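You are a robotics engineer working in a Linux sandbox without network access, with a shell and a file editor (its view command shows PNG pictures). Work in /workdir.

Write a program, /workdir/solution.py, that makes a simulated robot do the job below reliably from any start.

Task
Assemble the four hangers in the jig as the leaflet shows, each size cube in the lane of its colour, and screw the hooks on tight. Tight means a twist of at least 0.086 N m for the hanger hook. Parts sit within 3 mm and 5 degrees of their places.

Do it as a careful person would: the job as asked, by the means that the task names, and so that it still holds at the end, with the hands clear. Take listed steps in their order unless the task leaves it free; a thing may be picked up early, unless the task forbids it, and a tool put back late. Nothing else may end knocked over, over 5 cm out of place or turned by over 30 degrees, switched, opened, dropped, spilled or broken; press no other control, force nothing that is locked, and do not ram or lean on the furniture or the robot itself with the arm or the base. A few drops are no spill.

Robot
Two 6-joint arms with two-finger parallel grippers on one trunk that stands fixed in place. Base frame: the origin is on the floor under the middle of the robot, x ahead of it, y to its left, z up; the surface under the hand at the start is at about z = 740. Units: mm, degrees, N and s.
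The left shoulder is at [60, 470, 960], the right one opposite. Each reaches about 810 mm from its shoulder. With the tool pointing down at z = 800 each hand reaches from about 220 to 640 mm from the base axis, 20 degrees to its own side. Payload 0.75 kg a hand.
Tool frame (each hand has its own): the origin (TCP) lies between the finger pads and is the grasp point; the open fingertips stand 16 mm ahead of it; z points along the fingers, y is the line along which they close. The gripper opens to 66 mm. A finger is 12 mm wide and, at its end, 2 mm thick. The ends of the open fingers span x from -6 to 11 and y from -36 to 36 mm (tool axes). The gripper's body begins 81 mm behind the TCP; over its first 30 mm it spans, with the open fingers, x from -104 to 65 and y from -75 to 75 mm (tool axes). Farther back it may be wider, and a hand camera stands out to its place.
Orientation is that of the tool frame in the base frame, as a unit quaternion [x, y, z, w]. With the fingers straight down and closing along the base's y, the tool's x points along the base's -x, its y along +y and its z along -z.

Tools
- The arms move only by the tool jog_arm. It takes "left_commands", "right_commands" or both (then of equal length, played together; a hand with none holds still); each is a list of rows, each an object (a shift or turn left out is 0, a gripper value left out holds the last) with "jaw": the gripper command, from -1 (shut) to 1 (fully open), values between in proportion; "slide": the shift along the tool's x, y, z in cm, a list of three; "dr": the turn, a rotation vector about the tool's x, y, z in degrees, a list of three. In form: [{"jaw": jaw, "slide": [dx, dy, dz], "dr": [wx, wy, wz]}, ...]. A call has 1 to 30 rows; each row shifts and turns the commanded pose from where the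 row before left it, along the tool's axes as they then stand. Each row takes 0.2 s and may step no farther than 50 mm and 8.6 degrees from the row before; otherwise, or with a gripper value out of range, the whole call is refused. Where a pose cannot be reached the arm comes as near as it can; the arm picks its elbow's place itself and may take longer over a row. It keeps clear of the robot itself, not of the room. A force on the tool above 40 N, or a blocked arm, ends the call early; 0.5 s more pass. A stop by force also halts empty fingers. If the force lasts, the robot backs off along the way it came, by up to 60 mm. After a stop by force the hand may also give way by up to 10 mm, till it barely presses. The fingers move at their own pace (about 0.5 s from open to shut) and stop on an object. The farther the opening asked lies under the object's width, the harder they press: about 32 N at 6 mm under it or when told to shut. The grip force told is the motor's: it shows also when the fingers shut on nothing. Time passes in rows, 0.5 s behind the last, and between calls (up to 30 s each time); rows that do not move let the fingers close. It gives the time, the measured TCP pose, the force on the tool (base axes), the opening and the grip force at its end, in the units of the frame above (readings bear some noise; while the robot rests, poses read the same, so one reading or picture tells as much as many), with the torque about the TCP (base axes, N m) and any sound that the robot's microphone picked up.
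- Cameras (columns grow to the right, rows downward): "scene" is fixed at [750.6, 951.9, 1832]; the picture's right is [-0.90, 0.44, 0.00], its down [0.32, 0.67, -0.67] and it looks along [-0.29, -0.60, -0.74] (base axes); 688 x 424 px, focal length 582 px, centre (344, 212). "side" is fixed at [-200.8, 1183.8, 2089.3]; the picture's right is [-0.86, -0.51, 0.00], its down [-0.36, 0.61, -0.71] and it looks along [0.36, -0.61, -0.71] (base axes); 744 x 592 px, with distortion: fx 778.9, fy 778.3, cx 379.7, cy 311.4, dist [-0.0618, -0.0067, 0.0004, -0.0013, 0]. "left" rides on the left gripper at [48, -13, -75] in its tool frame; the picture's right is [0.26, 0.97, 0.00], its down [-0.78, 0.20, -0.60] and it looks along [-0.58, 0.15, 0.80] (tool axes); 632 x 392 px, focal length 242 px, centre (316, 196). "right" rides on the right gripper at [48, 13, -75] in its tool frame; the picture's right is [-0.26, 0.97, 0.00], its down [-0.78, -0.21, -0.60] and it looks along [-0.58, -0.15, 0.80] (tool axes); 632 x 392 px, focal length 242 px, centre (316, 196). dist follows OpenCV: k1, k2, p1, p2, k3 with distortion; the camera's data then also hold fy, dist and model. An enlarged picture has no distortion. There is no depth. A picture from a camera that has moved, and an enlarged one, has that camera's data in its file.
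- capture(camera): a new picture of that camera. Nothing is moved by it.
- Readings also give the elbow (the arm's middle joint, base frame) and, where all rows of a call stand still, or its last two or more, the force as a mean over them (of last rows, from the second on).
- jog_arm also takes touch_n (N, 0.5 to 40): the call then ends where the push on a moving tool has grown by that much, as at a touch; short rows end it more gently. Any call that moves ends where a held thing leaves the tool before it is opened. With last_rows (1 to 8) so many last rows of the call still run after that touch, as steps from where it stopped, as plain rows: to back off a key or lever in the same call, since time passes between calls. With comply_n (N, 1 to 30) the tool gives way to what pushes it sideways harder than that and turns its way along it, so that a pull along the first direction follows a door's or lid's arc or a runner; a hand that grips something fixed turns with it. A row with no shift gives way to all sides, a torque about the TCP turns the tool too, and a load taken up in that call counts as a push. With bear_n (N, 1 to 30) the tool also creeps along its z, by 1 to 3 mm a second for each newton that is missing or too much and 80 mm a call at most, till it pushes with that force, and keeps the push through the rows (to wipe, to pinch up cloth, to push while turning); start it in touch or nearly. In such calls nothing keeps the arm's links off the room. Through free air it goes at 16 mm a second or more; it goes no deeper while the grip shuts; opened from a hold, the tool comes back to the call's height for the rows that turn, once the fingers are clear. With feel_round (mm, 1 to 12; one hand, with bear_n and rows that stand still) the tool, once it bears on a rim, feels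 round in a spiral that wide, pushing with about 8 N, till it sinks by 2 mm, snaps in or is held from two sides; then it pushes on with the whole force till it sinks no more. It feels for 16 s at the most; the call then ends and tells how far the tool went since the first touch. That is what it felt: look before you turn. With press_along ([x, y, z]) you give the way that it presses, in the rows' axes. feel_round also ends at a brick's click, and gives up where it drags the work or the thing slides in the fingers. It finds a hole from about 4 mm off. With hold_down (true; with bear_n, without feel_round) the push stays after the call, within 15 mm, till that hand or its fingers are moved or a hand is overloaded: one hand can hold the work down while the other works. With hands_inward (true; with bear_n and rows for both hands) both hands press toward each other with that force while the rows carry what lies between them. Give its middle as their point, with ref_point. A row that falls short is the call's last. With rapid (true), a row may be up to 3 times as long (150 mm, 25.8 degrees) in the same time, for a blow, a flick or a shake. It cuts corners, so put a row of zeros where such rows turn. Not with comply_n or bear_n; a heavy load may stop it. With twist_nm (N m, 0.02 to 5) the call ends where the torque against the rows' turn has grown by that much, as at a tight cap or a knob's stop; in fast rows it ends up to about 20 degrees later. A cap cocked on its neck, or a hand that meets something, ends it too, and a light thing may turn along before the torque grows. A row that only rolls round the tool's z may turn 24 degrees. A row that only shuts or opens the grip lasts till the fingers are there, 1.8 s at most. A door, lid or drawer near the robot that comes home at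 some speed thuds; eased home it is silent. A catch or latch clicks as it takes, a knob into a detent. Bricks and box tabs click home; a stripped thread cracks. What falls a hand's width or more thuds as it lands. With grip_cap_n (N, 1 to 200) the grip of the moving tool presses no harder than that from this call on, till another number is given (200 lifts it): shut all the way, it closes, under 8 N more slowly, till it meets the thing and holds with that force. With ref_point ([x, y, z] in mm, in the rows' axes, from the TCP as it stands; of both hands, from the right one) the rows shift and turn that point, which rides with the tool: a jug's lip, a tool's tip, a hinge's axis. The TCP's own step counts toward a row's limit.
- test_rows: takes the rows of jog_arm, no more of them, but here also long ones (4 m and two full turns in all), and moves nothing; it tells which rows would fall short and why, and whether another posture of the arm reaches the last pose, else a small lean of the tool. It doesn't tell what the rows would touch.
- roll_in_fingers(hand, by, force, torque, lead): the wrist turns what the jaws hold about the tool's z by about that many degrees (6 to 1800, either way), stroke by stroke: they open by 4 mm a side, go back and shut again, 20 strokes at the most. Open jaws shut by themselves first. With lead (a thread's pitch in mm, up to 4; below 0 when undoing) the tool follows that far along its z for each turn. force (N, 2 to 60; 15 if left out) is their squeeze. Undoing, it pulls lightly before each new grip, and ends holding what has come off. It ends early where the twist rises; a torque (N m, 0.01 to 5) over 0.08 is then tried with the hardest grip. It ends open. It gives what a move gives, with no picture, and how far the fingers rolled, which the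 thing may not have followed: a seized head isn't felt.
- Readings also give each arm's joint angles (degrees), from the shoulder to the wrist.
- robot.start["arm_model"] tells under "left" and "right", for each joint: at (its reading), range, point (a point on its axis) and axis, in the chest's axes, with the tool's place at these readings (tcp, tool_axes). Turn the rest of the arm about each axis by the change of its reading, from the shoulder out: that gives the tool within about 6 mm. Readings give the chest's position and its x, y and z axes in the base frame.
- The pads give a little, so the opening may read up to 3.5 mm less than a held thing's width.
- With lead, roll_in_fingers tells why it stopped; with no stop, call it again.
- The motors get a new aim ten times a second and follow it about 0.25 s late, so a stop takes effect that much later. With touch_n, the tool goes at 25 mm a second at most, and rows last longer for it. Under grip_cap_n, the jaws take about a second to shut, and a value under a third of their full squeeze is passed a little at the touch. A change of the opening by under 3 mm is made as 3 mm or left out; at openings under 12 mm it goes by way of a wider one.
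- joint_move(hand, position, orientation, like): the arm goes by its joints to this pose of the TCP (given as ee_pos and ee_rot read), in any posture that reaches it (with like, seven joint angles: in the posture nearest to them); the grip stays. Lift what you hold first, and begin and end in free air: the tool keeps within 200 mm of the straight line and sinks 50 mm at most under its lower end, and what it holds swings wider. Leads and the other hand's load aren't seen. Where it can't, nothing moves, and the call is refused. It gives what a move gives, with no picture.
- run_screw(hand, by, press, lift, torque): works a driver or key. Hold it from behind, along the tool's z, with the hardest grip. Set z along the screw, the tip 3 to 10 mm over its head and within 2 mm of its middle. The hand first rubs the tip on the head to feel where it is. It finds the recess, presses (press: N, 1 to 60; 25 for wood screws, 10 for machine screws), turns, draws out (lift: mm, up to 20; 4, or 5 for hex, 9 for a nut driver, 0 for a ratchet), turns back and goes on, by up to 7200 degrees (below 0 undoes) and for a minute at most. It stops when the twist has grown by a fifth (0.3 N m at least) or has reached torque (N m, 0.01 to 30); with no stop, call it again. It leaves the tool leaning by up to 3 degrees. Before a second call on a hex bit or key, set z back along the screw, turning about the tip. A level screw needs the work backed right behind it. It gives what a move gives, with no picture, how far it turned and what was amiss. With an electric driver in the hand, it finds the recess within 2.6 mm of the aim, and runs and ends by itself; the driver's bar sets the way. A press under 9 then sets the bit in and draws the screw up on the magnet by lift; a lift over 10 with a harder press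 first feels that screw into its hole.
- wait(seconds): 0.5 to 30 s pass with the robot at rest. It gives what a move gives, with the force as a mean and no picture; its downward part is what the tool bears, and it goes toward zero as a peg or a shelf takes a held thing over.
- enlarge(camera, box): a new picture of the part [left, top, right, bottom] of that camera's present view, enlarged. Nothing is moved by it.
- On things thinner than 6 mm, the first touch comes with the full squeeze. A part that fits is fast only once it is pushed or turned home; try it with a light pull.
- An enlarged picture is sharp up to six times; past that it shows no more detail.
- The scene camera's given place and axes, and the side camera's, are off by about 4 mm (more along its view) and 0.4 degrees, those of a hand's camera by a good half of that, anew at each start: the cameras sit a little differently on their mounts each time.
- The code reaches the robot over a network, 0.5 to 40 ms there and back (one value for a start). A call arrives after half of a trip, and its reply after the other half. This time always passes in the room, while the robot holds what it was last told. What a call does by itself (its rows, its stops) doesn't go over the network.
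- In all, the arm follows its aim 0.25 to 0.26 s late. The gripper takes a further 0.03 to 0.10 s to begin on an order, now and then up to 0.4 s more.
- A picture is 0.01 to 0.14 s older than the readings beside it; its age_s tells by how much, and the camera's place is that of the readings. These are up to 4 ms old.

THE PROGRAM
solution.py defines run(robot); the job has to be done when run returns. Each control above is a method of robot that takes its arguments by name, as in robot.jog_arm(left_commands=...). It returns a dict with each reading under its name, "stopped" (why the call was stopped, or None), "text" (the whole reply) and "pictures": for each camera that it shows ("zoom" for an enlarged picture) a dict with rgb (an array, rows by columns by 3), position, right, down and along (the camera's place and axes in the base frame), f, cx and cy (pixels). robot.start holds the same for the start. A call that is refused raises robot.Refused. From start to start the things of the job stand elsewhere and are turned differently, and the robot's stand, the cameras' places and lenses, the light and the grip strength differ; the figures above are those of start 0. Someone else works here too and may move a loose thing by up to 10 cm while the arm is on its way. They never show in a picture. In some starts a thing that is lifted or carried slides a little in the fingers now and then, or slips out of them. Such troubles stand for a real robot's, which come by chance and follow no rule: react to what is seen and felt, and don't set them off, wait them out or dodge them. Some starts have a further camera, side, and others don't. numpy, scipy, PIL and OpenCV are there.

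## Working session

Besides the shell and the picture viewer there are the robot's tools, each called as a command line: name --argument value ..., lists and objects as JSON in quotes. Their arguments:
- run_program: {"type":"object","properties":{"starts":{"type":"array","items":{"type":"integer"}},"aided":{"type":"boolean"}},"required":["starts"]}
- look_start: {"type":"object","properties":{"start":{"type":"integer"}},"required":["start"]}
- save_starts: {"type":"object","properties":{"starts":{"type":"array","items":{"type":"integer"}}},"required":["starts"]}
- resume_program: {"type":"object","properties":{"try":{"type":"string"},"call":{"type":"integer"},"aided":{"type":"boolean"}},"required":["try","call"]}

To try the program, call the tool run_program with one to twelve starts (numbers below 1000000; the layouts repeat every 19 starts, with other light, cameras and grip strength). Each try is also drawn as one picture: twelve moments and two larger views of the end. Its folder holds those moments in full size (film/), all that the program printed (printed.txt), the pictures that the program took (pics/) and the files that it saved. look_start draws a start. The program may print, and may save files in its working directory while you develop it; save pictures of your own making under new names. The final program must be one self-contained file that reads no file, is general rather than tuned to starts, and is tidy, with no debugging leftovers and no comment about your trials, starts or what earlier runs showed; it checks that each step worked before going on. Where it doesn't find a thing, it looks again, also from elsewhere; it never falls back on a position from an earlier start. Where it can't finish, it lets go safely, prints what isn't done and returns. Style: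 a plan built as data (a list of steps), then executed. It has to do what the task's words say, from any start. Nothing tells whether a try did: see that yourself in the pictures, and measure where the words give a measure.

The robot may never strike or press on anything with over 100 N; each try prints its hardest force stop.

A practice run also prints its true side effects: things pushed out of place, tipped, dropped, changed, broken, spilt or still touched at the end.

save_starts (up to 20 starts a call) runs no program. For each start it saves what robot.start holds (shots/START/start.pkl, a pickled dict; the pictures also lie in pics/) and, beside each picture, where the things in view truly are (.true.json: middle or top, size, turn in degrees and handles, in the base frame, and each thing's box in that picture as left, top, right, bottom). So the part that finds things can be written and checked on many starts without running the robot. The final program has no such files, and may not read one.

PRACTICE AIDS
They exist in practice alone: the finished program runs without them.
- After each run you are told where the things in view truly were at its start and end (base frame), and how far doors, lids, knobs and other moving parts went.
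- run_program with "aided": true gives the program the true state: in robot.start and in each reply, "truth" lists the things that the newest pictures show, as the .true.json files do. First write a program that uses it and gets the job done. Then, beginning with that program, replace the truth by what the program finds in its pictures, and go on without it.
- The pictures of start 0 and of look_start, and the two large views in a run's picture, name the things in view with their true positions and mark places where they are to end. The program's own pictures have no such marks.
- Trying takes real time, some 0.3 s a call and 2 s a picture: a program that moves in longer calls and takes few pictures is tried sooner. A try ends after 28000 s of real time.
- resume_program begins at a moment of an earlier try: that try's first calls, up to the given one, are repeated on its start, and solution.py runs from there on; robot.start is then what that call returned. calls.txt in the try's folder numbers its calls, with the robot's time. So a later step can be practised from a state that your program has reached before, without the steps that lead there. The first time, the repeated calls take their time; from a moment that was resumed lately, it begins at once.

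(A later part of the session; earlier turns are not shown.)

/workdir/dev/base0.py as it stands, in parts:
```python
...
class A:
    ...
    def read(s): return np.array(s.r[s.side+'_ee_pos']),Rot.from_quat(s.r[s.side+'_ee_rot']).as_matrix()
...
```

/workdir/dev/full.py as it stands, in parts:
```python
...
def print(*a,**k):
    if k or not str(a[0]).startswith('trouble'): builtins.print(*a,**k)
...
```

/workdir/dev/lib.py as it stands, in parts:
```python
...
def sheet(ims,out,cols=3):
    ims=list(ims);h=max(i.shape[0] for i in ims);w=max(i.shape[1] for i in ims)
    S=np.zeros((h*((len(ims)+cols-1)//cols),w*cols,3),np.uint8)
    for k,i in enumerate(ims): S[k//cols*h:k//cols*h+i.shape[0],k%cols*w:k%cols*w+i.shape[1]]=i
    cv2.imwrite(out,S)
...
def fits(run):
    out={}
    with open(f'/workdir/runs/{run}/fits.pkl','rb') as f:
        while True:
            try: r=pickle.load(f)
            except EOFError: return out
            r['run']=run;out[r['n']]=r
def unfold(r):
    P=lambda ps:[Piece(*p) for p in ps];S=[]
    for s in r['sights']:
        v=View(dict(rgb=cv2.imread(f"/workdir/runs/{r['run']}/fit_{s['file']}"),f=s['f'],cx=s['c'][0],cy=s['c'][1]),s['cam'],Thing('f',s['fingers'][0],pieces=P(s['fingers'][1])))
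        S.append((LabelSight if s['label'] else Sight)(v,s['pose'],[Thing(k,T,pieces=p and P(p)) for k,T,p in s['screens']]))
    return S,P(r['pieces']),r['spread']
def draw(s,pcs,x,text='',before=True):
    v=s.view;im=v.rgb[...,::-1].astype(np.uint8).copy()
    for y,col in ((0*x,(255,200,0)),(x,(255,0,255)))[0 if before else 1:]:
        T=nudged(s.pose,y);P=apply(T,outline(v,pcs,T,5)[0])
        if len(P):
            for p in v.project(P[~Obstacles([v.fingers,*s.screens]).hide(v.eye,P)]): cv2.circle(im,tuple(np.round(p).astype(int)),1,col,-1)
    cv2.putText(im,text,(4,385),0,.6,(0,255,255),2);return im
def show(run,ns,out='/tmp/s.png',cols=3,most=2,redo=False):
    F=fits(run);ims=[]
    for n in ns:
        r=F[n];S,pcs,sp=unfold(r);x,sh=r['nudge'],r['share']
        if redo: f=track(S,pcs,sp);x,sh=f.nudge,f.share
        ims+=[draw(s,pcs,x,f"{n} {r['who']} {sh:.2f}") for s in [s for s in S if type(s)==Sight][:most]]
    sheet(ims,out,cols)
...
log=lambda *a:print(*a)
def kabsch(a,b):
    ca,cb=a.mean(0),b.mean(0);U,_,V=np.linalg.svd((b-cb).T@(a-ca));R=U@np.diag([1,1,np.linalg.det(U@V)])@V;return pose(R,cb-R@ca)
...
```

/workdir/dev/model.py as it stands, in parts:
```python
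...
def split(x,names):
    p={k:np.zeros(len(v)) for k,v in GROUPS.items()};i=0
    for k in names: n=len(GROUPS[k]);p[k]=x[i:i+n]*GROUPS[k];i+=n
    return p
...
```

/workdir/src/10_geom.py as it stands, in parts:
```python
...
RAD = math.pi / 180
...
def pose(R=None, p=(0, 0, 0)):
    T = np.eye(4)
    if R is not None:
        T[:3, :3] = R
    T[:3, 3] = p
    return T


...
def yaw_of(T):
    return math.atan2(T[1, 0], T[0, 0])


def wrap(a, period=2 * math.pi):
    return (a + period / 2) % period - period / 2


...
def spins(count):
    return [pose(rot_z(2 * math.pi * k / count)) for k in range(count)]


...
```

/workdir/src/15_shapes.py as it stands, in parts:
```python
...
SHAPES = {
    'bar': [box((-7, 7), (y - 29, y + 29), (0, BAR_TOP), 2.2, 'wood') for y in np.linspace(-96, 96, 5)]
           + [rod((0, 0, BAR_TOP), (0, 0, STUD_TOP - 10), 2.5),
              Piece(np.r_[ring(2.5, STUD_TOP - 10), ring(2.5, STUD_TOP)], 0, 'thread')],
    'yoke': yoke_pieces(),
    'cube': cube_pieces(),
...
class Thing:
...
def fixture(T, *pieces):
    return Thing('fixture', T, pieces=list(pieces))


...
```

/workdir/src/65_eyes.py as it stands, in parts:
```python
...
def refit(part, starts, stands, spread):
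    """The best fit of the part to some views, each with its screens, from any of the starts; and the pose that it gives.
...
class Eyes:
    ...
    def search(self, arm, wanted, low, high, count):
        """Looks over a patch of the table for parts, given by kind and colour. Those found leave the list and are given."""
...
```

```bash
cd /workdir; awk '$2>=640 && $2<=905' runs/049_start202/log.txt | grep -v -E "tour|jig seen" | cut -c1-150 | head -120
```

```text
  938  675 f324    stroke 12 False 21 0.13 4.3 [ 1.8  1.  -0.3]
  939  676 f324      tighten 28 0.03 6.2
  941  677 f324      tighten 34 0.22 6.2
  942  678 f324      tighten 41 0.24 6.2
  944  679 f324      tighten 48 0.1 7.4
  945  680 f324      tighten 55 0.13 8.2
  946  681 f324      tighten 63 0.18 8.6
  948  682 f324      tighten 70 0.04 5.9
  951  685 f324    stroke 13 True 90 0.03 6.6 [ 1.6 -1.4  2.4]
  958  689 f324    stroke 14 True 91 -0.02 5.9 [-0.3 -0.6 -0.4]
  965  693 f324    stroke 15 True 91 0.01 5.9 [0.8 0.6 1.3]
  975  701 f324    stroke 16 True 90 -0.01 4.3 [ 2.6  1.9 -1.5]
  982  705 f324    stroke 17 True 91 -0.01 4.3 [3.3 2.7 0.2]
  989  709 f324    stroke 18 True 91 -0.03 4.3 [ 0.  -1.5 -1.6]
  996  713 f324    stroke 19 True 92 0.02 5.9 [4.1 2.8 1.3]
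 1006  719 f324    stroke 20 True 91 -0.03 3.9 [-2.  -3.2  0.7]
 1012  723 f324    stroke 21 False -89 0.02 15.6 [0.2 2.1 0.7]
 1013  724 f324      tighten -82 0.02 4.7
 1014  725 f324      tighten -75 0.04 4.7
 1016  726 f324      tighten -68 0.01 4.7
 1017  727 f324      tighten -61 -0.04 4.7
 1021  730 f324    stroke 22 True 89 0.01 4.7 [-3.  -3.3 -1.6]
 1027  734 f324    stroke 23 False -46 0.02 4.3 [-0.6 -2.4  1. ]
 1028  735 f324      tighten -39 0.02 4.3
 1029  736 f324      tighten -33 0.02 4.3
 1030  737 f324      tighten -25 -0.0 3.9
 1031  738 f324      tighten -19 0.02 4.3
 1042  745 f324    stroke 24 True 90 0.0 4.3 [-0.9 -4.4  2.2]
 1050  749 f324    stroke 25 True 91 0.02 4.3 [-1.3 -1.  -0.2]
 1055  752 f324    turns 11.338527195963133 twist 0.015327616736659732
 1055  752 f324 TROUBLE the hook does not get tight
 1072  760 f328    jig [415.4   31.92 766.2 ] -0.07805381078049071
 1085  763 f328    fork 0.14 47 35 88
 1085  765 f330    measure hook [ 0.37  0.41 -0.6 ] [-0.23 -0.39 -0.14] 0.58 560 FLIP
 1097  772 f330      tighten 98 0.03 5.5
 1098  773 f330      tighten 105 0.01 5.5
 1099  774 f330      tighten 111 0.0 5.5
 1100  775 f330      tighten 119 0.02 5.5
 1130  794 f330    stroke 4 False -45 0.03 5.1 [ 1.  -0.5 -1.1]
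 1131  795 f330      tighten -39 0.03 5.1
 1132  796 f330      tighten -31 0.02 5.1
 1133  797 f330      tighten -24 -0.03 5.1
 1134  798 f330      tighten -18 0.01 5.1
 1159  814 f330 TROUBLE the right arm was stopped: stopped in row 1 (right hand): the held thing left the tool; the commanded pose is now the measured
 1176  822 f334    jig [417.21  31.89 766.2 ] 0.18753119819099964
 1191  826 f334    fork 0.16 47 35 -89
 1191  828 f336    measure hook [-0.07  1.02  0.01] [-0.27 -0.19  1.16] 0.6 539 
 1208  835 f336      tighten 95 0.4 16.8
 1211  837 f336    turns 14.362438678918812 twist 0.40309109956923933
 1213  839 f343    skew -0.3 0.87 63
 1223  842 f350    skew -0.6 0.68 65
 1223  843 f350 SKEW blue -0.4 true 0
 1223  843 f350 hook green: right from [ 305.16 -241.46  752.01] to [452.21  32.01 852.2 ] place tilt 25 25 cost 1.67 
 1233  848 f352    measure hook [-0.55 -0.07 -0.34] [-0.11 -0.03 -0.4 ] 0.72 487 
 1236  851 f354    measure hook [-0.39  0.19 -0.24] [-0.18  0.03 -0.62] 0.82 605 
 1240  856 f358    hold hook [-0.18 -0.13 -0.26] [0.08 0.06 0.61] 0.77 0.77 649 12.1 
 1248  859 f362    hold hook [-0.06 -0.1   0.16] [-0.08  0.02  0.66] 0.77 0.77 652 12.1 
 1254  863 f362    pair 83 -0.06 [53.7 53.7]
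 1254  863 f363    cube under [-0.38  0.15 -1.1 ] [ 0.01  0.65 -0.64] 0.73 287
 1254  863 f364    stud [ 0.29  0.41 -1.11] [ 0.19 -0.06  0.  ] 0.8 85 2
 1256  866 f368    hold hook [-0.06 -0.12  0.22] [-0.15  0.06  0.76] 0.77 0.77 651 12.1 
 1260  869 f368    peck [ 0.01 -4.  ] [-0.32 -4.25] [ 1.2  -3.3   1.26] [-2.8 -2.7  8. ]
 1262  872 f368    peck [-0.01  4.  ] [-0.1   4.84] [2.38 5.38 1.31] [ 1.9  0.3 10.5]
 1265  875 f368    peck [0. 0.] [0.2  0.06] [-0.3  -0.07 -1.77] [-1.1 -2.9  4.4]
 1266  876 f368    down -3.6 [0.56 0.12 0.34] [-2.2 -1.9  4.7]
 1271  881 f369    stays hook [ 0.37  0.34 -1.65] [-0.15  0.23  0.03] 0.74 484
 1281  884 f369    fork 0.06 37 25 -56
 1281  886 f371    measure hook [0.88 0.7  0.22] [-0.04 -0.18  0.05] 0.73 451 
```

```bash
cd /workdir; awk '$1>=665 && $1<=756' runs/049_start202/moves.txt | cut -c1-170 | awk 'NR%1==0' | head -70
```

```text
 665 r screw   n 1 dt 1.8 q [ 47.7  48.9  45.2  -1.3  50.9 -88.7] miss [-0.16  0.57 -0.65 -0.23 -0.05  1.08] mm [ 3.2 -0.3 -2. ] F [0.9 0.7 1.1]
 667 r screw   n 1 dt 1.1 q [47.7 48.9 45.2 -0.9 51.2 91. ] miss [ -0.13   0.61  -0.67   0.15   0.25 180.79] mm [ 1.6  0.1 -2.9] F [-1.8 -3.1  0.2]
 669 r screw   n 1 dt 1.1 q [ 47.7  48.9  45.4  -0.9  51.2 -89.1] miss [-0.11  0.62 -0.48  0.19  0.2   0.68] mm [ 1.1 -0.1 -4.3] F [-2.2 -3.  -1.1]
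 671 r screw   n 1 dt 1.1 q [47.7 48.9 45.5 -1.  50.8 91.6] miss [ -0.11   0.63  -0.35   0.03  -0.16 181.39] mm [ 1.8  0.1 -4.6] F [2.9 1.6 1. ]
 673 r glide   n 1 dt 0.8 q [ 47.8  48.5  45.4  -1.1  51.1 -89.6] miss [ 0.01  0.18 -0.58 -0.03  0.35  0.13] mm [0.6 0.6 1.4] F [3.8 4.6 0.9]
 674 r screw   n 1 dt 1.1 q [ 47.8  48.1  46.2  -1.1  50.9 -90. ] miss [ 0.01 -0.26  0.2  -0.03  0.12 -0.26] mm [-0.6 -0.6  1.4] F [ 2.5  1.8 -1.2]
 683 r screw   n 1 dt 1.1 q [47.5 47.9 45.5 -0.6 51.3 70.5] miss [ -0.34  -0.39  -0.49   0.42   0.58 160.26] mm [ 2.2 -1.9  7. ] F [1.5 1.7 1.2]
 684 r screw   n 1 dt 1.1 q [47.2 47.9 45.5 -0.8 51.3 70.2] miss [ -0.66  -0.38  -0.55   0.22   0.56 159.93] mm [ 5.5 -4.6  7.3] F [ 0.7 -1.5  2.3]
 686 r screw   n 1 dt 1.1 q [47.6 47.9 46.1 -0.8 50.8 91. ] miss [ -0.22  -0.37   0.06   0.26   0.02 180.71] mm [ 1.3 -1.3  3.9] F [0.7 0.3 0.9]
 688 r screw   n 1 dt 1.2 q [ 47.3  47.9  45.5  -0.9  51.3 -89.5] miss [-0.56 -0.39 -0.52  0.15  0.53  0.21] mm [ 4.8 -4.   7.4] F [0.8 0.1 0.4]
 690 r screw   n 1 dt 1.3 q [47.4 47.9 46.3 -0.5 50.6 91.4] miss [ -0.43  -0.39   0.25   0.6   -0.09 181.14] mm [ 2.4 -2.6  3.1] F [2.5 2.5 0.8]
 692 r screw   n 1 dt 0.9 q [ 47.5  47.9  46.1  -1.1  50.8 -88.4] miss [-0.31 -0.38  0.08 -0.03  0.05  1.31] mm [ 2.6 -2.7  3.8] F [-1.8 -1.7 -1.3]
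 694 r screw   n 1 dt 1.1 q [47.6 47.9 45.8 -1.  51.1 91.4] miss [ -0.28  -0.38  -0.21   0.09   0.33 181.12] mm [ 2.2 -2.1  5.4] F [-1.3  0.1 -0.3]
 696 r glide   n 1 dt 0.7 q [ 47.9  48.5  46.1  -1.3  50.2 -89.6] miss [ 0.05  0.15  0.05 -0.24 -0.5   0.46] mm [ 0.9  0.8 -1.1] F [-1.8 -1.2 -0.6]
 697 r glide   n 1 dt 0.7 q [ 47.8  48.5  45.7  -1.2  51.  -89.8] miss [-0.06  0.22 -0.35 -0.16  0.22  0.3 ] mm [ 1.1 -0.4 -0.5] F [ 0.2  1.6 -0.5]
 698 r glide   n 1 dt 0.7 q [ 47.7  48.4  46.2  -1.1  50.9 -89.8] miss [-0.09  0.05  0.2  -0.01  0.12  0.31] mm [ 0.1 -1.5 -2.3] F [3.4 5.3 0. ]
 699 r glide   n 1 dt 0.7 q [ 47.8  48.2  46.2  -0.9  50.5 -90.2] miss [-0.06 -0.11  0.18  0.2  -0.21 -0.12] mm [ 0.2 -0.1  0.4] F [ 0.1  0.5 -1. ]
 700 r screw   n 1 dt 1.1 q [ 47.5  48.2  45.9  -0.9  50.7 -90.3] miss [-0.32 -0.14 -0.13  0.19 -0.07 -0.2 ] mm [ 2.8 -1.7  2.7] F [ 2.4  1.6 -0.2]
 702 r screw   n 1 dt 1.1 q [47.7 48.  46.1 -0.7 50.3 90.7] miss [ -0.17  -0.3    0.09   0.36  -0.39 180.8 ] mm [1.4 0.1 3.7] F [ 4.   4.1 -1.4]
 704 r screw   n 1 dt 1.1 q [ 47.3  47.8  45.8  -1.3  50.4 -89. ] miss [-0.5  -0.5  -0.19 -0.23 -0.37  1.08] mm [ 6.1 -3.1  8. ] F [3.3 1.4 0.3]
 706 r screw   n 1 dt 1.5 q [47.6 47.7 45.9 -1.1 50.7 90.9] miss [ -0.28  -0.6   -0.09  -0.04  -0.01 180.99] mm [ 3.  -1.9  7.8] F [-2.2 -2.  -1.2]
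 708 r screw   n 1 dt 1.2 q [ 47.5  47.7  45.9  -1.3  50.8 -89. ] miss [-0.37 -0.67 -0.15 -0.22  0.03  1.08] mm [ 4.1 -2.9  8.9] F [ 2.1  1.2 -0.7]
 710 r screw   n 1 dt 1.1 q [47.7 47.6 45.6 -1.  50.8 91.5] miss [ -0.09  -0.69  -0.44   0.08   0.06 181.61] mm [ 1.7  0.6 11.2] F [-0.3 -0.2 -1. ]
 712 r screw   n 1 dt 1.1 q [ 47.7  47.5  45.8  -1.1  50.5 -88.4] miss [-0.16 -0.82 -0.19 -0.07 -0.23  1.72] mm [ 2.6 -0.2 11.5] F [ 1.6  0.3 -1.5]
 714 r screw   n 1 dt 1.6 q [47.6 47.5 46.3 -1.2 50.3 92. ] miss [ -0.25  -0.85   0.25  -0.16  -0.46 182.08] mm [ 3.  -1.6  9.1] F [-0.9 -0.5  0.1]
 716 r glide   n 2 dt 0.9 q [ 47.8  48.2  46.8  -1.1  50.5 -88.7] miss [-0.01 -0.15  0.81 -0.01 -0.23  0.64] mm [-1.2 -1.6 -3.7] F [-0.7 -0.7 -0.1]
 717 r glide   n 1 dt 0.7 q [ 47.9  48.2  46.4  -1.1  50.6 -89.2] miss [ 0.03 -0.09  0.4  -0.01 -0.13  0.15] mm [-0.8 -0.5 -1.6] F [-3.5 -3.8 -0.9]
 718 r screw   n 1 dt 1.5 q [ 47.7  48.2  46.4  -1.3  50.  -89.9] miss [-0.12 -0.07  0.32 -0.2  -0.73 -0.52] mm [ 2.2 -0.6 -0. ] F [-0.3 -0.6  2.8]
 720 r screw   n 1 dt 1.1 q [47.6 48.7 45.8 -1.1 50.9 90.8] miss [ -0.26   0.4   -0.28  -0.06   0.12 180.13] mm [ 2.6 -2.  -3. ] F [-2.1 -3.   1.1]
 722 r screw   n 1 dt 1.4 q [ 47.7  48.7  45.7  -1.2  50.4 -90.2] miss [-0.1   0.43 -0.34 -0.13 -0.3  -0.86] mm [ 2.3  0.2 -2. ] F [0.6 0.6 2.3]
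 728 r screw   n 1 dt 1.1 q [ 47.2  48.7  45.7  -1.1  50.7 -61. ] miss [-0.62  0.37 -0.37 -0.01 -0.05 28.39] mm [ 6.2 -4.2 -1.7] F [-1.  -1.3  0.4]
 729 r screw   n 1 dt 1.1 q [ 47.2  48.7  45.5  -1.3  50.7 -60.6] miss [-0.63  0.34 -0.53 -0.2  -0.08 28.74] mm [ 7.  -4.1 -0.1] F [2.8 1.4 0.8]
 731 r screw   n 1 dt 1.1 q [47.4 48.7 45.8 -1.  50.5 89.4] miss [ -0.48   0.35  -0.19   0.05  -0.26 178.79] mm [ 4.9 -3.  -2.3] F [2.2 0.7 0.6]
 733 r screw   n 1 dt 1.3 q [ 47.6  48.5  45.6  -1.4  50.4 -91.1] miss [-0.23  0.23 -0.41 -0.33 -0.3  -1.73] mm [ 4.1 -1.   0.9] F [2.  0.6 0.6]
 739 r screw   n 1 dt 1.1 q [ 45.1  48.3  45.7  -1.7  50.5 -18. ] miss [-2.76 -0.   -0.3  -0.66 -0.23 71.36] mm [ 25.8 -22.8   2.7] F [ 1.7 -3.1  4. ]
 740 r glide   n 6 dt 1.8 q [ 45.1  48.3  45.7  -1.4  50.8 -18.8] miss [-2.72 -0.01 -0.37 -0.34  0.02 -1.19] mm [ 24.5 -22.2   2.7] F [ 1.8 -6.4  2.5]
 741 r glide   n 5 dt 1.6 q [ 45.2  48.3  45.7  -1.5  50.6 -18. ] miss [-2.68 -0.05 -0.29 -0.41 -0.13 -0.39] mm [ 24.5 -21.9   2.9] F [ 3.1 -5.1  7.5]
 742 r glide   n 5 dt 1.5 q [ 45.3  48.2  45.7  -1.5  50.7 -17.9] miss [-2.49 -0.16 -0.32 -0.41 -0.08 -0.27] mm [ 22.9 -20.3   4.3] F [ 0.7 -9.4  3.6]
 743 r glide   n 5 dt 1.7 q [ 45.5  48.1  45.7  -1.4  50.7 -17.9] miss [-2.32 -0.19 -0.31 -0.35 -0.08 -0.27] mm [ 21.3 -18.7   4.6] F [ 4.1 -8.5 10.1]
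 744 r screw   n 1 dt 1.5 q [ 47.7  48.2  45.9  -0.8  50.5 -17.9] miss [-0.09 -0.15 -0.15  0.3  -0.28 -0.28] mm [1.2 0.8 3.5] F [ 1.2 -5.4  6.8]
 746 r screw   n 1 dt 1.8 q [49.  48.4 46.  -0.3 51.  90.3] miss [  1.17   0.08   0.01   0.75   0.22 107.87] mm [-12.2  10.1  -1.4] F [-0.3 -2.1 -0.5]
 748 r screw   n 1 dt 1.1 q [ 50.5  48.7  45.9  -0.7  50.8 -89.2] miss [  2.7    0.35  -0.16   0.38   0.08 -71.57] mm [-24.7  21.8  -3.2] F [-0.5 -0.7  0.7]
 750 r screw   n 1 dt 1.1 q [50.4 48.8 46.2 -0.4 50.4 90.9] miss [  2.58   0.49   0.2    0.66  -0.35 108.5 ] mm [-24.2  21.3  -6.5] F [1.8 1.9 0.3]
 752 r glide   n 7 dt 1.9 q [ 52.1  42.4  53.3  -0.2  50.2 -88.3] miss [ 2.94  0.29  0.16  0.63 -0.03 -0.19] mm [-27.5  22.3  -4.4] F [ 3.8  5.3 -0.5]
 755 r travel  n33 dt 7.7 q [  7.3 -17.6 114.5  -1.2  83.4   7.2] miss [ 0.34  0.28  0.08 -0.02 -0.21 -0.08] mm [ 0.5  1.6 -1.7] F [ 1.8 -0.1  0.8]
 756 l scout   n 1 dt 0.9 q [  6.  -18.6 115.    1.3  83.7   5.3] miss [-0.1  -0.66  0.62 -0.08 -0.11 -0.16] mm [-2.9  1.  -0.2] F [ 0.2  0.2 -0.9]
```

```bash
cd /workdir; for d in runs/049_start* runs/048_start* runs/047_start*; do echo -n "${d#runs/}: "; grep -E "SKEW|pinch| fork | turns " $d/log.txt | awk '$4=="fork"{t=$7} $4=="turns"{tw=$7} $4=="pinch"{printf "P(%s) ", $NF} $4=="SKEW"{printf "%s[t%s,%.2f]%s/%s ", substr($5,1,1),t,tw,$6,$8} END{print ""}'; done
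```

```text
049_start200: b[t35,0.41]-4.0/-4 P(15.8) b[t35,0.31]-4.1/-4 P(16.3) b[t35,0.34]-4.4/-4 P(16.7) b[t35,0.30]-3.0/-4 g[t25,0.36]-0.1/-1 y[t15,0.30]-0.0/0 r[t15,0.29]-2.5/-3 
049_start202: b[t35,0.40]-0.4/0 g[t25,0.31]-4.3/-4 P(16.0) g[t25,0.28]-4.3/-4 P(16.4) g[t25,0.43]-4.2/-4 P(17.2) g[t25,0.31]-3.9/-4 y[t30,0.29]1.3/1 r[t10,0.27]0.4/0 
049_start203: b[t35,0.28]-3.6/-3 P(15.6) b[t35,0.36]-3.1/-3 P(15.6) b[t35,0.55]4.8/5 P(15.6) b[t35,0.43]4.6/5 P(16.4) b[t35,0.39]3.9/4 g[t20,0.32]0.9/1 y[t30,0.36]0.8/1 r[t10,0.37]1.0/1 
049_start204: r[t20,0.34]1.0/2 y[t15,0.41]2.4/3 g[t10,0.42]-0.7/-1 
049_start206: b[t25,0.31]-0.4/0 g[t30,0.32]-1.7/-2 y[t15,0.35]0.1/1 r[t0,0.30]-1.1/-1 
049_start208: 
049_start211: r[t35,0.29]-0.7/-1 y[t20,0.34]-1.1/-2 g[t10,0.31]-3.6/-5 P(15.6) g[t10,0.44]-4.7/-5 P(16.4) g[t10,0.49]-4.3/-5 P(17.0) g[t10,0.40]-4.3/-5 g[t10,0.28]-4.0/-5 P(15.8) g[t10,0.34]-3.6/-4 P(16.2) g[t10,0.44]-3.6/-4 b[t0,0.37]1.0/1 
049_start214: b[t20,0.32]1.3/0 g[t10,0.38]-0.4/-2 y[t0,0.42]-0.7/-1 r[t0,0.35]-0.3/-1 
049_start215: b[t45,0.38]1.6/1 g[t35,0.37]2.5/3 y[t25,0.39]-0.3/0 r[t20,0.37]-6.5/-6 P(15.2) r[t20,0.45]-1.0/-1 
049_start216: b[t20,0.39]-2.0/-1 g[t30,0.46]0.4/0 r[t0,0.28]2.5/2 
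048_start0: 
048_start111: 
048_start13: 
048_start3: 
048_start95: 
048_start98: 
047_start0: 
047_start111: 
047_start13: 
047_start2: 
047_start3: 
```

```bash
cd /workdir; cat dev/aid.py | cut -c1-220; ls dev; grep "^ *\[" runs/049_start202/log.txt | tail -12;  grep "^ *\[" runs/049_start211/log.txt | tail -12
```

```text
ROBOT=[None];NFIT=[0]
def log(*a):
    head=f'{ROBOT[0].t:5.0f} {ROBOT[0].n:4d} f{NFIT[0]}'
    with open('log.txt','a') as f: print(head,*a,file=f)
    if any(w in str(a[0]) for w in('ERROR',)): print(head,*a,flush=True)
def scene(robot,P,k=6,cam='scene'):
    c=robot.start['pictures'].get(cam)
    if c is None: return
    X=np.array(P)-c['position'];u=c['cx']+c['f']*(X@c['right'])/(X@c['along']);w=c['cy']+c['f']*(X@c['down'])/(X@c['along'])
    H,W=c['rgb'].shape[:2]
    try: robot.enlarge(camera=cam,box=[u-W/2/k,w-H/2/k,u+W/2/k,w+H/2/k])
    except Exception as e: pass
_track=track
def track(sights,pieces,spread,tries=48):
    f=_track(sights,pieces,spread,tries);NFIT[0]+=1
    def png(v):
        if not hasattr(v,'file'): v.file=f'v{NFIT[0]}_{id(v)%100000}.png';cv2.imwrite('fit_'+v.file,v.rgb.astype(np.uint8),[cv2.IMWRITE_PNG_COMPRESSION,1])
        return v.file
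    P=lambda ps:[(p.corners,p.radius,p.paint) for p in ps]
    rec=dict(n=NFIT[0],who=sys._getframe(1).f_code.co_name,pieces=P(pieces),spread=spread,nudge=f.nudge,share=f.share,call=ROBOT[0].n,
        sights=[dict(file=png(s.view),f=s.view.f,c=s.view.centre+.5,cam=s.view.pose,fingers=(s.view.fingers.pose,P(s.view.fingers.pieces)),pose=s.pose.copy(),label=type(s)!=Sight,
                     screens=[(t.kind,t.pose.copy(),None if t.pieces is SHAPES.get(t.kind) else P(t.pieces)) for t in s.screens]) for s in sights])
    with open('fits.pkl','ab') as o: pickle.dump(rec,o)
    return f
_play=Arm.play
def _logged(s,rows,**o):
    t=ROBOT[0].t
    try: _play(s,rows,**o)
    finally:
        with open('moves.txt','a') as f: print(f'{ROBOT[0].n:4d} {s.side[0]} {sys._getframe(2).f_code.co_name[:7]:7s} n{len(rows):2d} dt{ROBOT[0].t-t:4.1f} q',(s.q/RAD).round(1),'miss',((s.q-s.wish)/RAD).round(2),'mm',(s
Arm.play=_logged
_lookd=look
def look(arm,target=None,span=None):
    v=_lookd(arm,target,span)
    if sys._getframe(1).f_code.co_name=='scout':
        with open('scouts.pkl','ab') as o: pickle.dump(dict(call=ROBOT[0].n,rgb=v.rgb.astype(np.uint8),f=v.f,c=v.centre+.5,pose=v.pose,tcp=arm.tcp,opening=arm.opening),o)
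    return v
def truths(): return ROBOT[0].capture(camera='scene').get('truth') or []
def true_skew(colour):
    J=truths();c=[t for t in J if t['name'].startswith(colour)];j=[t for t in J if 'jig' in t['name']]
    return round((c[0]['yaw']-j[0]['yaw']+45)%90-45) if c and j else None
_skew=Eyes.skew
def _skew2(s,arm,cube):
    a=_skew(s,arm,cube);log('SKEW',cube.colour,round(a/RAD,1),'true',true_skew(cube.colour));return a
Eyes.skew=_skew2
def verdict(job):
    J=truths();j=[t for t in J if 'jig' in t['name']]
    if not j: return
    B=job.cell.jig.pose;T=flat_pose(j[0]['centre'],yaw_of(B)+wrap((j[0]['yaw']+90)*RAD-yaw_of(B),math.pi));out=[]
    for colour,x in LANES.items():
        row=[]
        for kind,z in (('bar',813),('yoke',807),('cube',844),('hook',889)):
            c=[(apply(inv(T),t['centre'])[:2]-(x,0),t) for t in J if kind in t['name'] and (kind!='cube' or colour in t['name'])]
            d,t=min(c,key=lambda p:np.linalg.norm(p[0])) if c else (np.array([99,99]),None)
            if np.linalg.norm(d)>20: row.append(kind+' NONE');continue
            yaw=(t['yaw']-j[0]['yaw']+45)%90-45
            row.append(f"{kind[0]} {np.linalg.norm(d):.0f},{t['centre'][2]-z:.0f}"+(f",y{yaw:.0f}" if kind=='cube' else '')+(f",t{t['tilt']}" if t['tilt'] else ''))
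        out.append(colour[0].upper()+': '+' '.join(row))
    log('VERDICT',' | '.join(out))
__pycache__
aid.py
aided.py
arm1.py
base0.py
cam0.py
debug.py
drops.py
full.py
kin0.py
lib.py
model.py
obs.py
plot.py
pnp0.py
probe1.py
probe10.py
probe11.py
probe12.py
probe2.py
probe3.py
probe4.py
probe5.py
probe6.py
probe7.py
probe8.py
probe9.py
stats.py
[cube_yellow call 547 t 751 cpu 90]
[cube_red call 575 t 786 cpu 92]
[hook_blue call 615 t 838 cpu 97]
[screw_blue_t0 call 753 t 1055 cpu 98]
[screw_blue_t1 call 815 t 1159 cpu 101]
[screw_blue call 843 t 1223 cpu 104]
[hook_green call 881 t 1271 cpu 110]
[screw_green call 1091 t 1608 cpu 120]
[hook_yellow call 1130 t 1655 cpu 126]
[screw_yellow call 1202 t 1779 cpu 128]
[hook_red call 1240 t 1821 cpu 134]
[screw_red call 1319 t 1950 cpu 136]
[cube_green call 498 t 699 cpu 80]
[cube_yellow call 551 t 783 cpu 91]
[cube_red call 578 t 826 cpu 93]
[hook_red call 618 t 872 cpu 98]
[screw_red call 690 t 994 cpu 100]
[hook_yellow call 727 t 1042 cpu 106]
[screw_yellow call 801 t 1164 cpu 107]
[hook_green call 837 t 1208 cpu 113]
[screw_green_t0 call 1028 t 1513 cpu 126]
[screw_green call 1129 t 1664 cpu 135]
[hook_blue call 1165 t 1703 cpu 140]
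[screw_blue call 1243 t 1824 cpu 142]
```

```bash
cd /workdir; cat > /tmp/a.py <<'E'
exec(open('/workdir/dev/lib.py').read())
show('049_start202',[329,330,335,336],cols=4)
im=cv2.imread('/tmp/s.png');cv2.imwrite('/tmp/s.png',cv2.resize(im,None,fx=.7,fy=.7))
E
python3 /tmp/a.py
```

```text
(no output)
```

View /tmp/s.png

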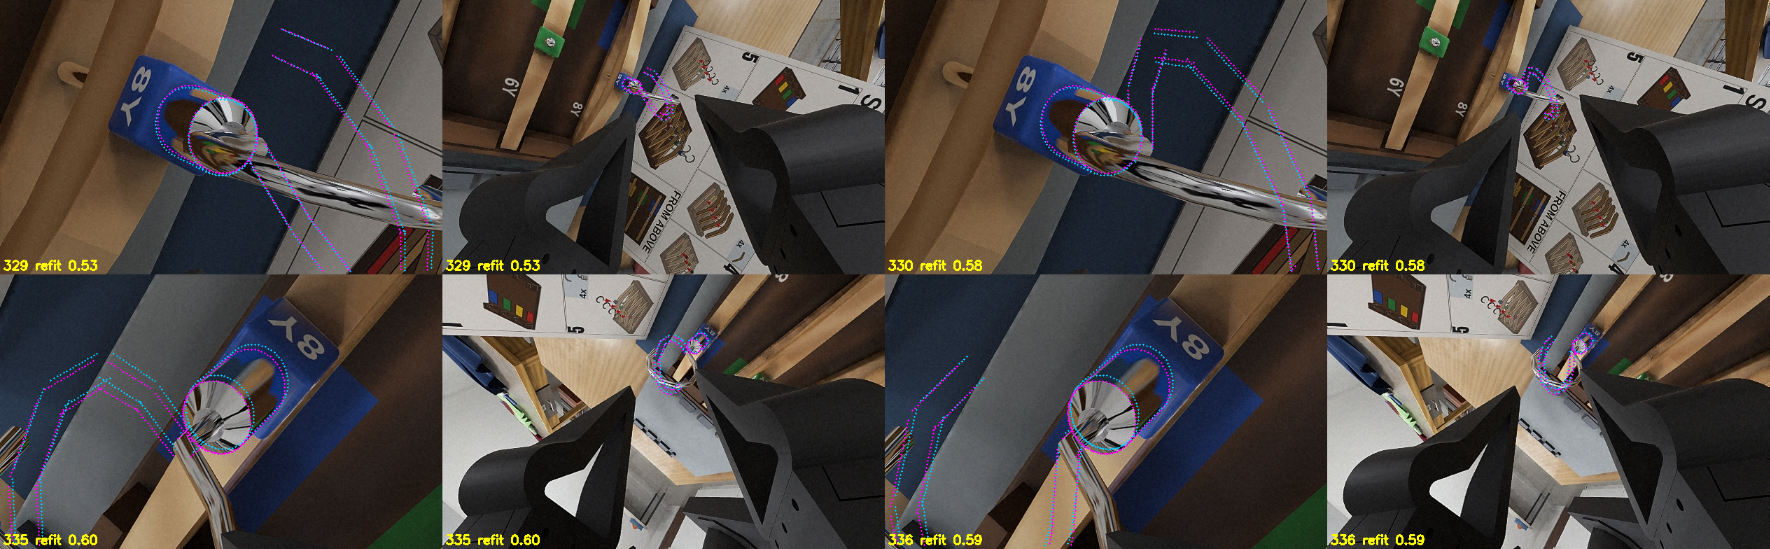

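```bash
cd /workdir; cat > /tmp/a.py <<'E'
exec(open('/workdir/dev/lib.py').read())
import re
ims=[]
for run in sorted(glob.glob('/workdir/runs/049_start*')):
    run=os.path.basename(run);L=open(f'/workdir/runs/{run}/log.txt').read().split('\n')
    ns=[int(re.search(r' f(\d+)',b)[1]) for a,b in zip(L,L[1:]) if ' fork ' in a and 'measure hook' in b]
    if not ns: continue
    F=fits(run)
    for n in (ns if '202' in run else ns[:5]):
        S,pcs,sp=unfold(F[n-1]);T=S[0].pose@kabsch(np.concatenate([p.corners for p in SHAPES['hook']]),np.concatenate([p.corners for p in pcs]))
        part=Thing('hook',T);t=time.time()
        R=[refit(part,[T@A],[(s.view,s.screens) for s in S],(1,1,.7,1.5,1.5,8)) for A in spins(18)]
        sc=np.array([f.agreeing-.4*f.sought for f,_ in R]);sh=np.array([f.share for f,_ in R]);y=np.array([wrap(yaw_of(P)-yaw_of(T))/RAD for _,P in R]);k=sc.argmax()
        far=abs((y-y[k]+90)%180-90)>20
        print(run[-3:],n,f'best yaw {y[k]:.0f} share {sh[k]:.2f} sc {sc[k]:.0f} | other {y[far][sc[far].argmax()]:.0f} {sh[far].max():.2f} {sc[far].max():.0f}  {time.time()-t:.1f}s')
E
python3 /tmp/a.py
```

```text
200 434 best yaw -178 share 0.47 sc 28 | other -19 0.34 -32  3.8s
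200 457 best yaw 35 share 0.71 sc 192 | other 62 0.53 74  4.5s
200 460 best yaw -15 share 0.74 sc 182 | other -161 0.61 88  3.7s
200 476 best yaw 28 share 0.71 sc 195 | other -123 0.59 82  4.4s
200 479 best yaw -11 share 0.75 sc 186 | other -154 0.62 90  3.8s
202 324 best yaw 0 share 0.75 sc 155 | other -121 0.64 109  3.6s
202 330 best yaw 55 share 0.68 sc 159 | other 180 0.59 100  3.4s
202 336 best yaw -125 share 0.77 sc 149 | other -152 0.68 120  3.6s
202 371 best yaw 0 share 0.74 sc 152 | other 139 0.65 101  2.8s
202 387 best yaw -157 share 0.72 sc 136 | other 104 0.63 100  2.7s
202 390 best yaw 175 share 0.74 sc 137 | other 139 0.63 99  2.9s
202 406 best yaw -154 share 0.73 sc 135 | other 120 0.61 96  3.1s
202 409 best yaw -3 share 0.72 sc 146 | other 100 0.65 109  3.3s
202 425 best yaw -153 share 0.72 sc 126 | other 141 0.62 100  3.3s
202 428 best yaw 171 share 0.78 sc 144 | other 114 0.65 117  3.1s
202 463 best yaw -1 share 0.74 sc 149 | other 141 0.66 109  3.2s
202 505 best yaw 0 share 0.76 sc 153 | other 40 0.64 97  3.3s
203 343 best yaw -0 share 0.75 sc 149 | other -34 0.61 88  3.3s
203 359 best yaw 26 share 0.71 sc 176 | other -98 0.60 84  4.1s
203 362 best yaw 168 share 0.73 sc 145 | other 22 0.59 94  3.8s
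203 385 best yaw -165 share 0.74 sc 148 | other 55 0.58 77  3.2s
203 388 best yaw -3 share 0.68 sc 140 | other 129 0.59 92  3.2s
204 367 best yaw 0 share 0.77 sc 170 | other -42 0.56 56  3.0s
204 402 best yaw -0 share 0.78 sc 181 | other -40 0.59 64  3.1s
204 451 best yaw 0 share 0.77 sc 161 | other -41 0.57 64  2.7s
204 486 best yaw 1 share 0.76 sc 196 | other -157 0.64 107  3.1s
206 384 best yaw -0 share 0.75 sc 164 | other -38 0.60 76  2.8s
206 419 best yaw -0 share 0.74 sc 168 | other -52 0.59 80  3.1s
206 468 best yaw -1 share 0.73 sc 142 | other -147 0.58 78  3.2s
206 503 best yaw 1 share 0.70 sc 138 | other -24 0.62 99  3.3s
211 326 best yaw 179 share 0.72 sc 130 | other -36 0.58 83  2.5s
211 361 best yaw -1 share 0.74 sc 152 | other 46 0.63 96  2.4s
211 396 best yaw 0 share 0.74 sc 151 | other 38 0.66 100  2.6s
211 412 best yaw -158 share 0.72 sc 139 | other 154 0.66 99  2.6s
211 415 best yaw -5 share 0.68 sc 128 | other -55 0.58 80  3.1s
214 348 best yaw 179 share 0.59 sc 89 | other 152 0.38 -9  2.6s
214 383 best yaw 1 share 0.73 sc 137 | other 150 0.61 76  2.7s
214 425 best yaw -179 share 0.65 sc 111 | other 156 0.54 57  2.6s
214 460 best yaw 1 share 0.69 sc 110 | other -29 0.54 54  3.2s
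215 368 best yaw 0 share 0.73 sc 171 | other 157 0.57 65  2.9s
215 403 best yaw -0 share 0.72 sc 164 | other -124 0.56 73  3.5s
215 438 best yaw 0 share 0.71 sc 144 | other 39 0.55 70  3.2s
215 473 best yaw 0 share 0.69 sc 133 | other -77 0.59 70  3.4s
215 489 best yaw 13 share 0.67 sc 130 | other 165 0.58 75  3.5s
216 351 best yaw 1 share 0.74 sc 165 | other -37 0.60 72  3.3s
216 386 best yaw 0 share 0.74 sc 169 | other -158 0.62 93  3.5s
216 421 best yaw 1 share 0.72 sc 171 | other 35 0.60 90  2.8s
216 466 best yaw 1 share 0.73 sc 132 | other -67 0.57 72  3.2s
```

```bash
cd /workdir; cat > /tmp/a.py <<'E'
exec(open('/workdir/dev/lib.py').read())
ims=[]
for run,n in (('049_start200',434),('049_start214',348)):
    r=fits(run)[n];S,pcs,sp=unfold(r);ims+=[draw(s,pcs,r['nudge'],f"{n} {r['share']:.2f}") for s in S]
sheet(ims,'/tmp/s.png',2)
E
python3 /tmp/a.py; grep -B12 -m1 " f434 " runs/049_start200/log.txt | cut -c1-150; grep -h -E "measure hook|stays hook" runs/049_*/log.txt | awk '{print $(NF-1)=="" ? "" : ($NF=="FLIP"? $(NF-2):$(NF-1))}' | sort -n | head -20 | tr '\n' ' '
```

```text
 1035  780 f425    hold hook [ 0.29 -0.69 -0.07] [ 0.38  0.96 -1.19] 0.66 0.66 429 12.1 
 1039  784 f425    pair 211 0.17 [18. 18.]
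 1039  784 f426    cube under [ 2.65 -2.33 -1.99] [-0.21  0.13  0.56] 0.62 323
 1039  784 f427    stud [ 0.46  0.19 -0.65] [0.24 0.07 0.  ] 0.81 96 2
 1041  787 f431    hold hook [ 0.27 -0.69  0.04] [ 0.3   0.62 -1.14] 0.66 0.66 429 12.1 
 1045  791 f431    peck [ 0.02 -4.  ] [-0.77 -4.33] [ 0.95 -3.72  1.26] [-0.2 -0.2  3.9]
 1049  795 f431    peck [-0.02  4.  ] [-0.03  4.1 ] [0.83 3.73 1.22] [-0.9  0.1  4.8]
 1052  799 f431    peck [0. 0.] [-0.32  0.43] [ 0.22  0.41 -2.28] [-0.8 -0.4  2.3]
 1053  800 f431    down -4.0 [ 1.61  0.29 -0.27] [-0.2 -0.8  7. ]
 1058  805 f432    stays hook [ 1.9  -3.13  0.71] [ 0.71 -2.26  0.76] 0.58 402
[hook_blue call 805 t 1058 cpu 125]
 1060  807 f432    fork 0.12 42 35 14
 1060  809 f434    measure hook [ 1.4  -1.81  0.88] [ 0.91 -0.65  2.07] 0.47 408 FLIP
0.47 0.48 0.51 0.53 0.53 0.53 0.54 0.58 0.58 0.58 0.59 0.6 0.6 0.61 0.61 0.62 0.63 0.64 0.65 0.65 
```

View /tmp/s.png

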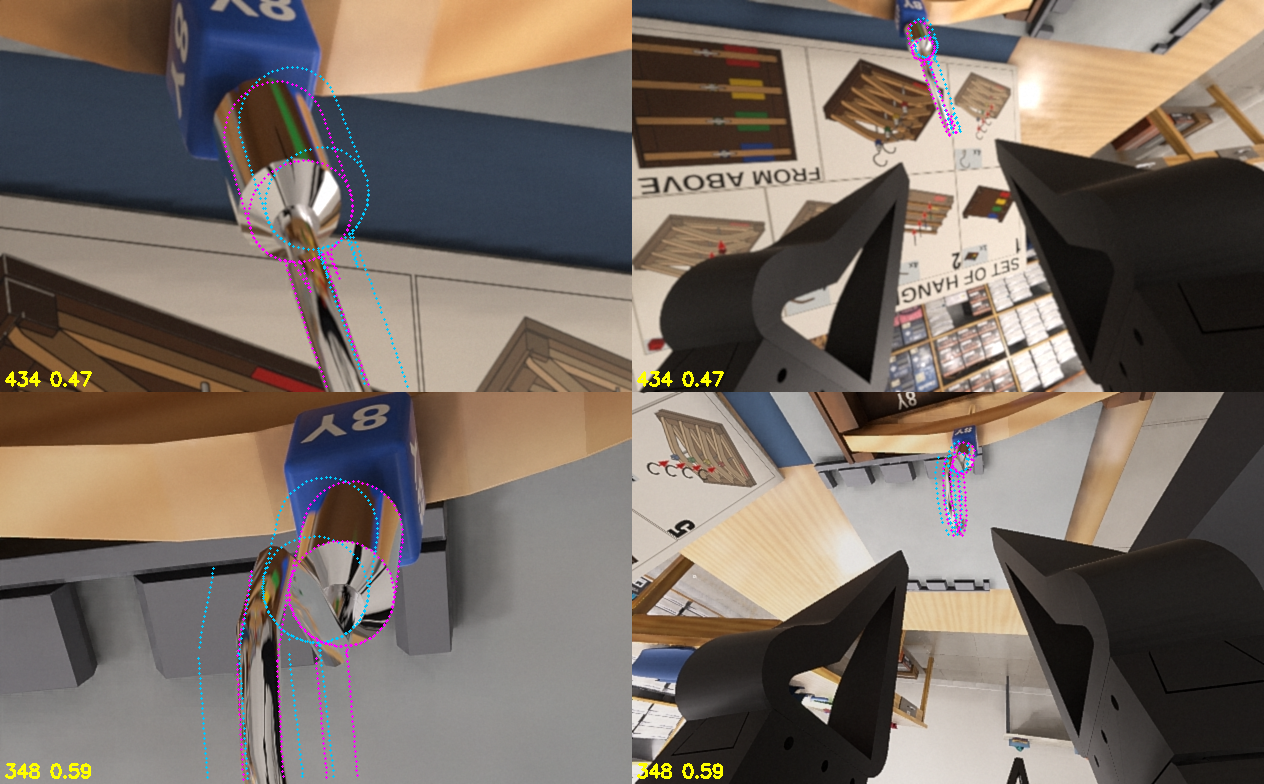

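```bash
cd /workdir; cat > /tmp/a.py <<'E'
exec(open('/workdir/dev/lib.py').read())
import re
ims=[]
for run in sorted(glob.glob('/workdir/runs/049_start*')):
    run=os.path.basename(run);L=open(f'/workdir/runs/{run}/log.txt').read().split('\n')
    ns=[int(re.search(r' f(\d+)',b)[1]) for a,b in zip(L,L[1:]) if ' fork ' in a and 'measure hook' in b]
    if not ns: continue
    F=fits(run)
    for n in (ns[:4] if run[-3:] in('202','200','214') else ns[:2]):
        S,pcs,sp=unfold(F[n-1]);T=S[0].pose@kabsch(np.concatenate([p.corners for p in SHAPES['hook']]),np.concatenate([p.corners for p in pcs]))
        part=Thing('hook',T);t=time.time();st=[(s.view,s.screens) for s in S]
        f0,T1=refit(fixture(T,*part.pieces[:2]),[T],st,(2.5,2.5,1,.3,.3,.1))
        R=[refit(part,[T1@A],st,(.7,.7,.7,1,1,8)) for A in spins(18)]
        sc=np.array([f.agreeing-.4*f.sought for f,_ in R]);sh=np.array([f.share for f,_ in R]);y=np.array([wrap(yaw_of(P)-yaw_of(T))/RAD for _,P in R]);k=sc.argmax()
        far=abs((y-y[k]+90)%180-90)>20
        print(run[-3:],n,f0.nudge[:3],round(f0.share,2),R[k][0].nudge[:3],f'best yaw {y[k]:.0f} share {sh[k]:.2f} sc {sc[k]:.0f} | other {y[far][sc[far].argmax()]:.0f} {sh[far].max():.2f} {sc[far].max():.0f}')
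E
python3 /tmp/a.py
```

```text
200 434 [ 2.05 -2.95 -0.76] 0.72 [-0.03 -0.03  0.01] best yaw 180 share 0.73 sc 135 | other 149 0.53 58
200 457 [-0.37  0.51 -1.9 ] 0.73 [ 0.06 -0.01 -0.07] best yaw 34 share 0.72 sc 193 | other 60 0.53 76
200 460 [ 0.49 -0.48 -0.74] 0.77 [-0.14  0.03  0.18] best yaw -15 share 0.74 sc 182 | other -161 0.62 90
200 476 [-0.4   0.38 -0.42] 0.75 [ 0.05 -0.01 -0.19] best yaw 27 share 0.71 sc 197 | other -122 0.60 89
202 324 [ 0.53 -0.1   0.22] 0.77 [ 0.07  0.08 -0.19] best yaw 0 share 0.76 sc 155 | other -121 0.65 110
202 330 [ 0.39  0.45 -0.8 ] 0.72 [ 0.09  0.   -0.22] best yaw 55 share 0.69 sc 164 | other -179 0.61 101
202 336 [-0.09  1.01  0.09] 0.79 [ 0.1   0.47 -0.8 ] best yaw -125 share 0.76 sc 146 | other -42 0.68 118
202 371 [0.87 0.74 0.12] 0.72 [ 0.01 -0.04  0.09] best yaw 0 share 0.74 sc 152 | other 139 0.65 104
203 343 [0.3  0.64 0.26] 0.79 [ 0.08  0.08 -0.16] best yaw -0 share 0.75 sc 148 | other -34 0.61 90
203 359 [ 0.14  0.17 -0.38] 0.76 [ 0.03 -0.05 -0.02] best yaw 26 share 0.71 sc 178 | other -98 0.61 87
204 367 [ 0.38  0.08 -0.73] 0.73 [ 0.03  0.03 -0.15] best yaw 0 share 0.77 sc 173 | other -42 0.55 54
204 402 [ 0.26 -0.62 -0.31] 0.75 [ 0.07  0.08 -0.35] best yaw -0 share 0.78 sc 179 | other -40 0.60 67
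206 384 [ 1.33 -0.9  -0.02] 0.76 [ 0.07  0.02 -0.03] best yaw -0 share 0.76 sc 168 | other -33 0.61 78
206 419 [ 1.42 -1.35  0.18] 0.74 [ 0.07  0.02 -0.07] best yaw -0 share 0.74 sc 170 | other -159 0.60 88
211 326 [ 2.29 -0.24  1.08] 0.75 [-0.03 -0.   -0.03] best yaw -1 share 0.72 sc 147 | other -35 0.58 82
211 361 [ 1.84 -0.04  0.68] 0.74 [-0.03 -0.04  0.13] best yaw -1 share 0.75 sc 154 | other -145 0.63 97
214 348 [-3.08  1.03 -0.53] 0.69 [ 0.07  0.07 -0.22] best yaw 1 share 0.72 sc 135 | other -31 0.50 39
214 383 [-1.68  1.54 -0.8 ] 0.72 [ 0.03 -0.05  0.06] best yaw 1 share 0.72 sc 134 | other 150 0.62 75
214 425 [-0.68  1.18 -0.27] 0.61 [ 0.04  0.05 -0.26] best yaw 2 share 0.70 sc 113 | other -25 0.55 52
214 460 [-0.16  0.62 -0.19] 0.63 [ 0.05  0.02 -0.26] best yaw 1 share 0.70 sc 110 | other 151 0.54 60
215 368 [ 0.51 -0.49 -0.03] 0.73 [-0.41 -0.35  0.75] best yaw 1 share 0.73 sc 167 | other -42 0.50 49
215 403 [ 0.39 -0.42 -0.22] 0.73 [-0.01 -0.01 -0.01] best yaw -0 share 0.72 sc 166 | other -124 0.56 75
216 351 [ 0.58 -1.08 -0.02] 0.74 [ 0.06 -0.07  0.11] best yaw 1 share 0.74 sc 166 | other -39 0.61 74
216 386 [ 0.01 -1.4   0.37] 0.75 [ 0.14  0.06 -0.14] best yaw 0 share 0.74 sc 169 | other -38 0.62 90
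```

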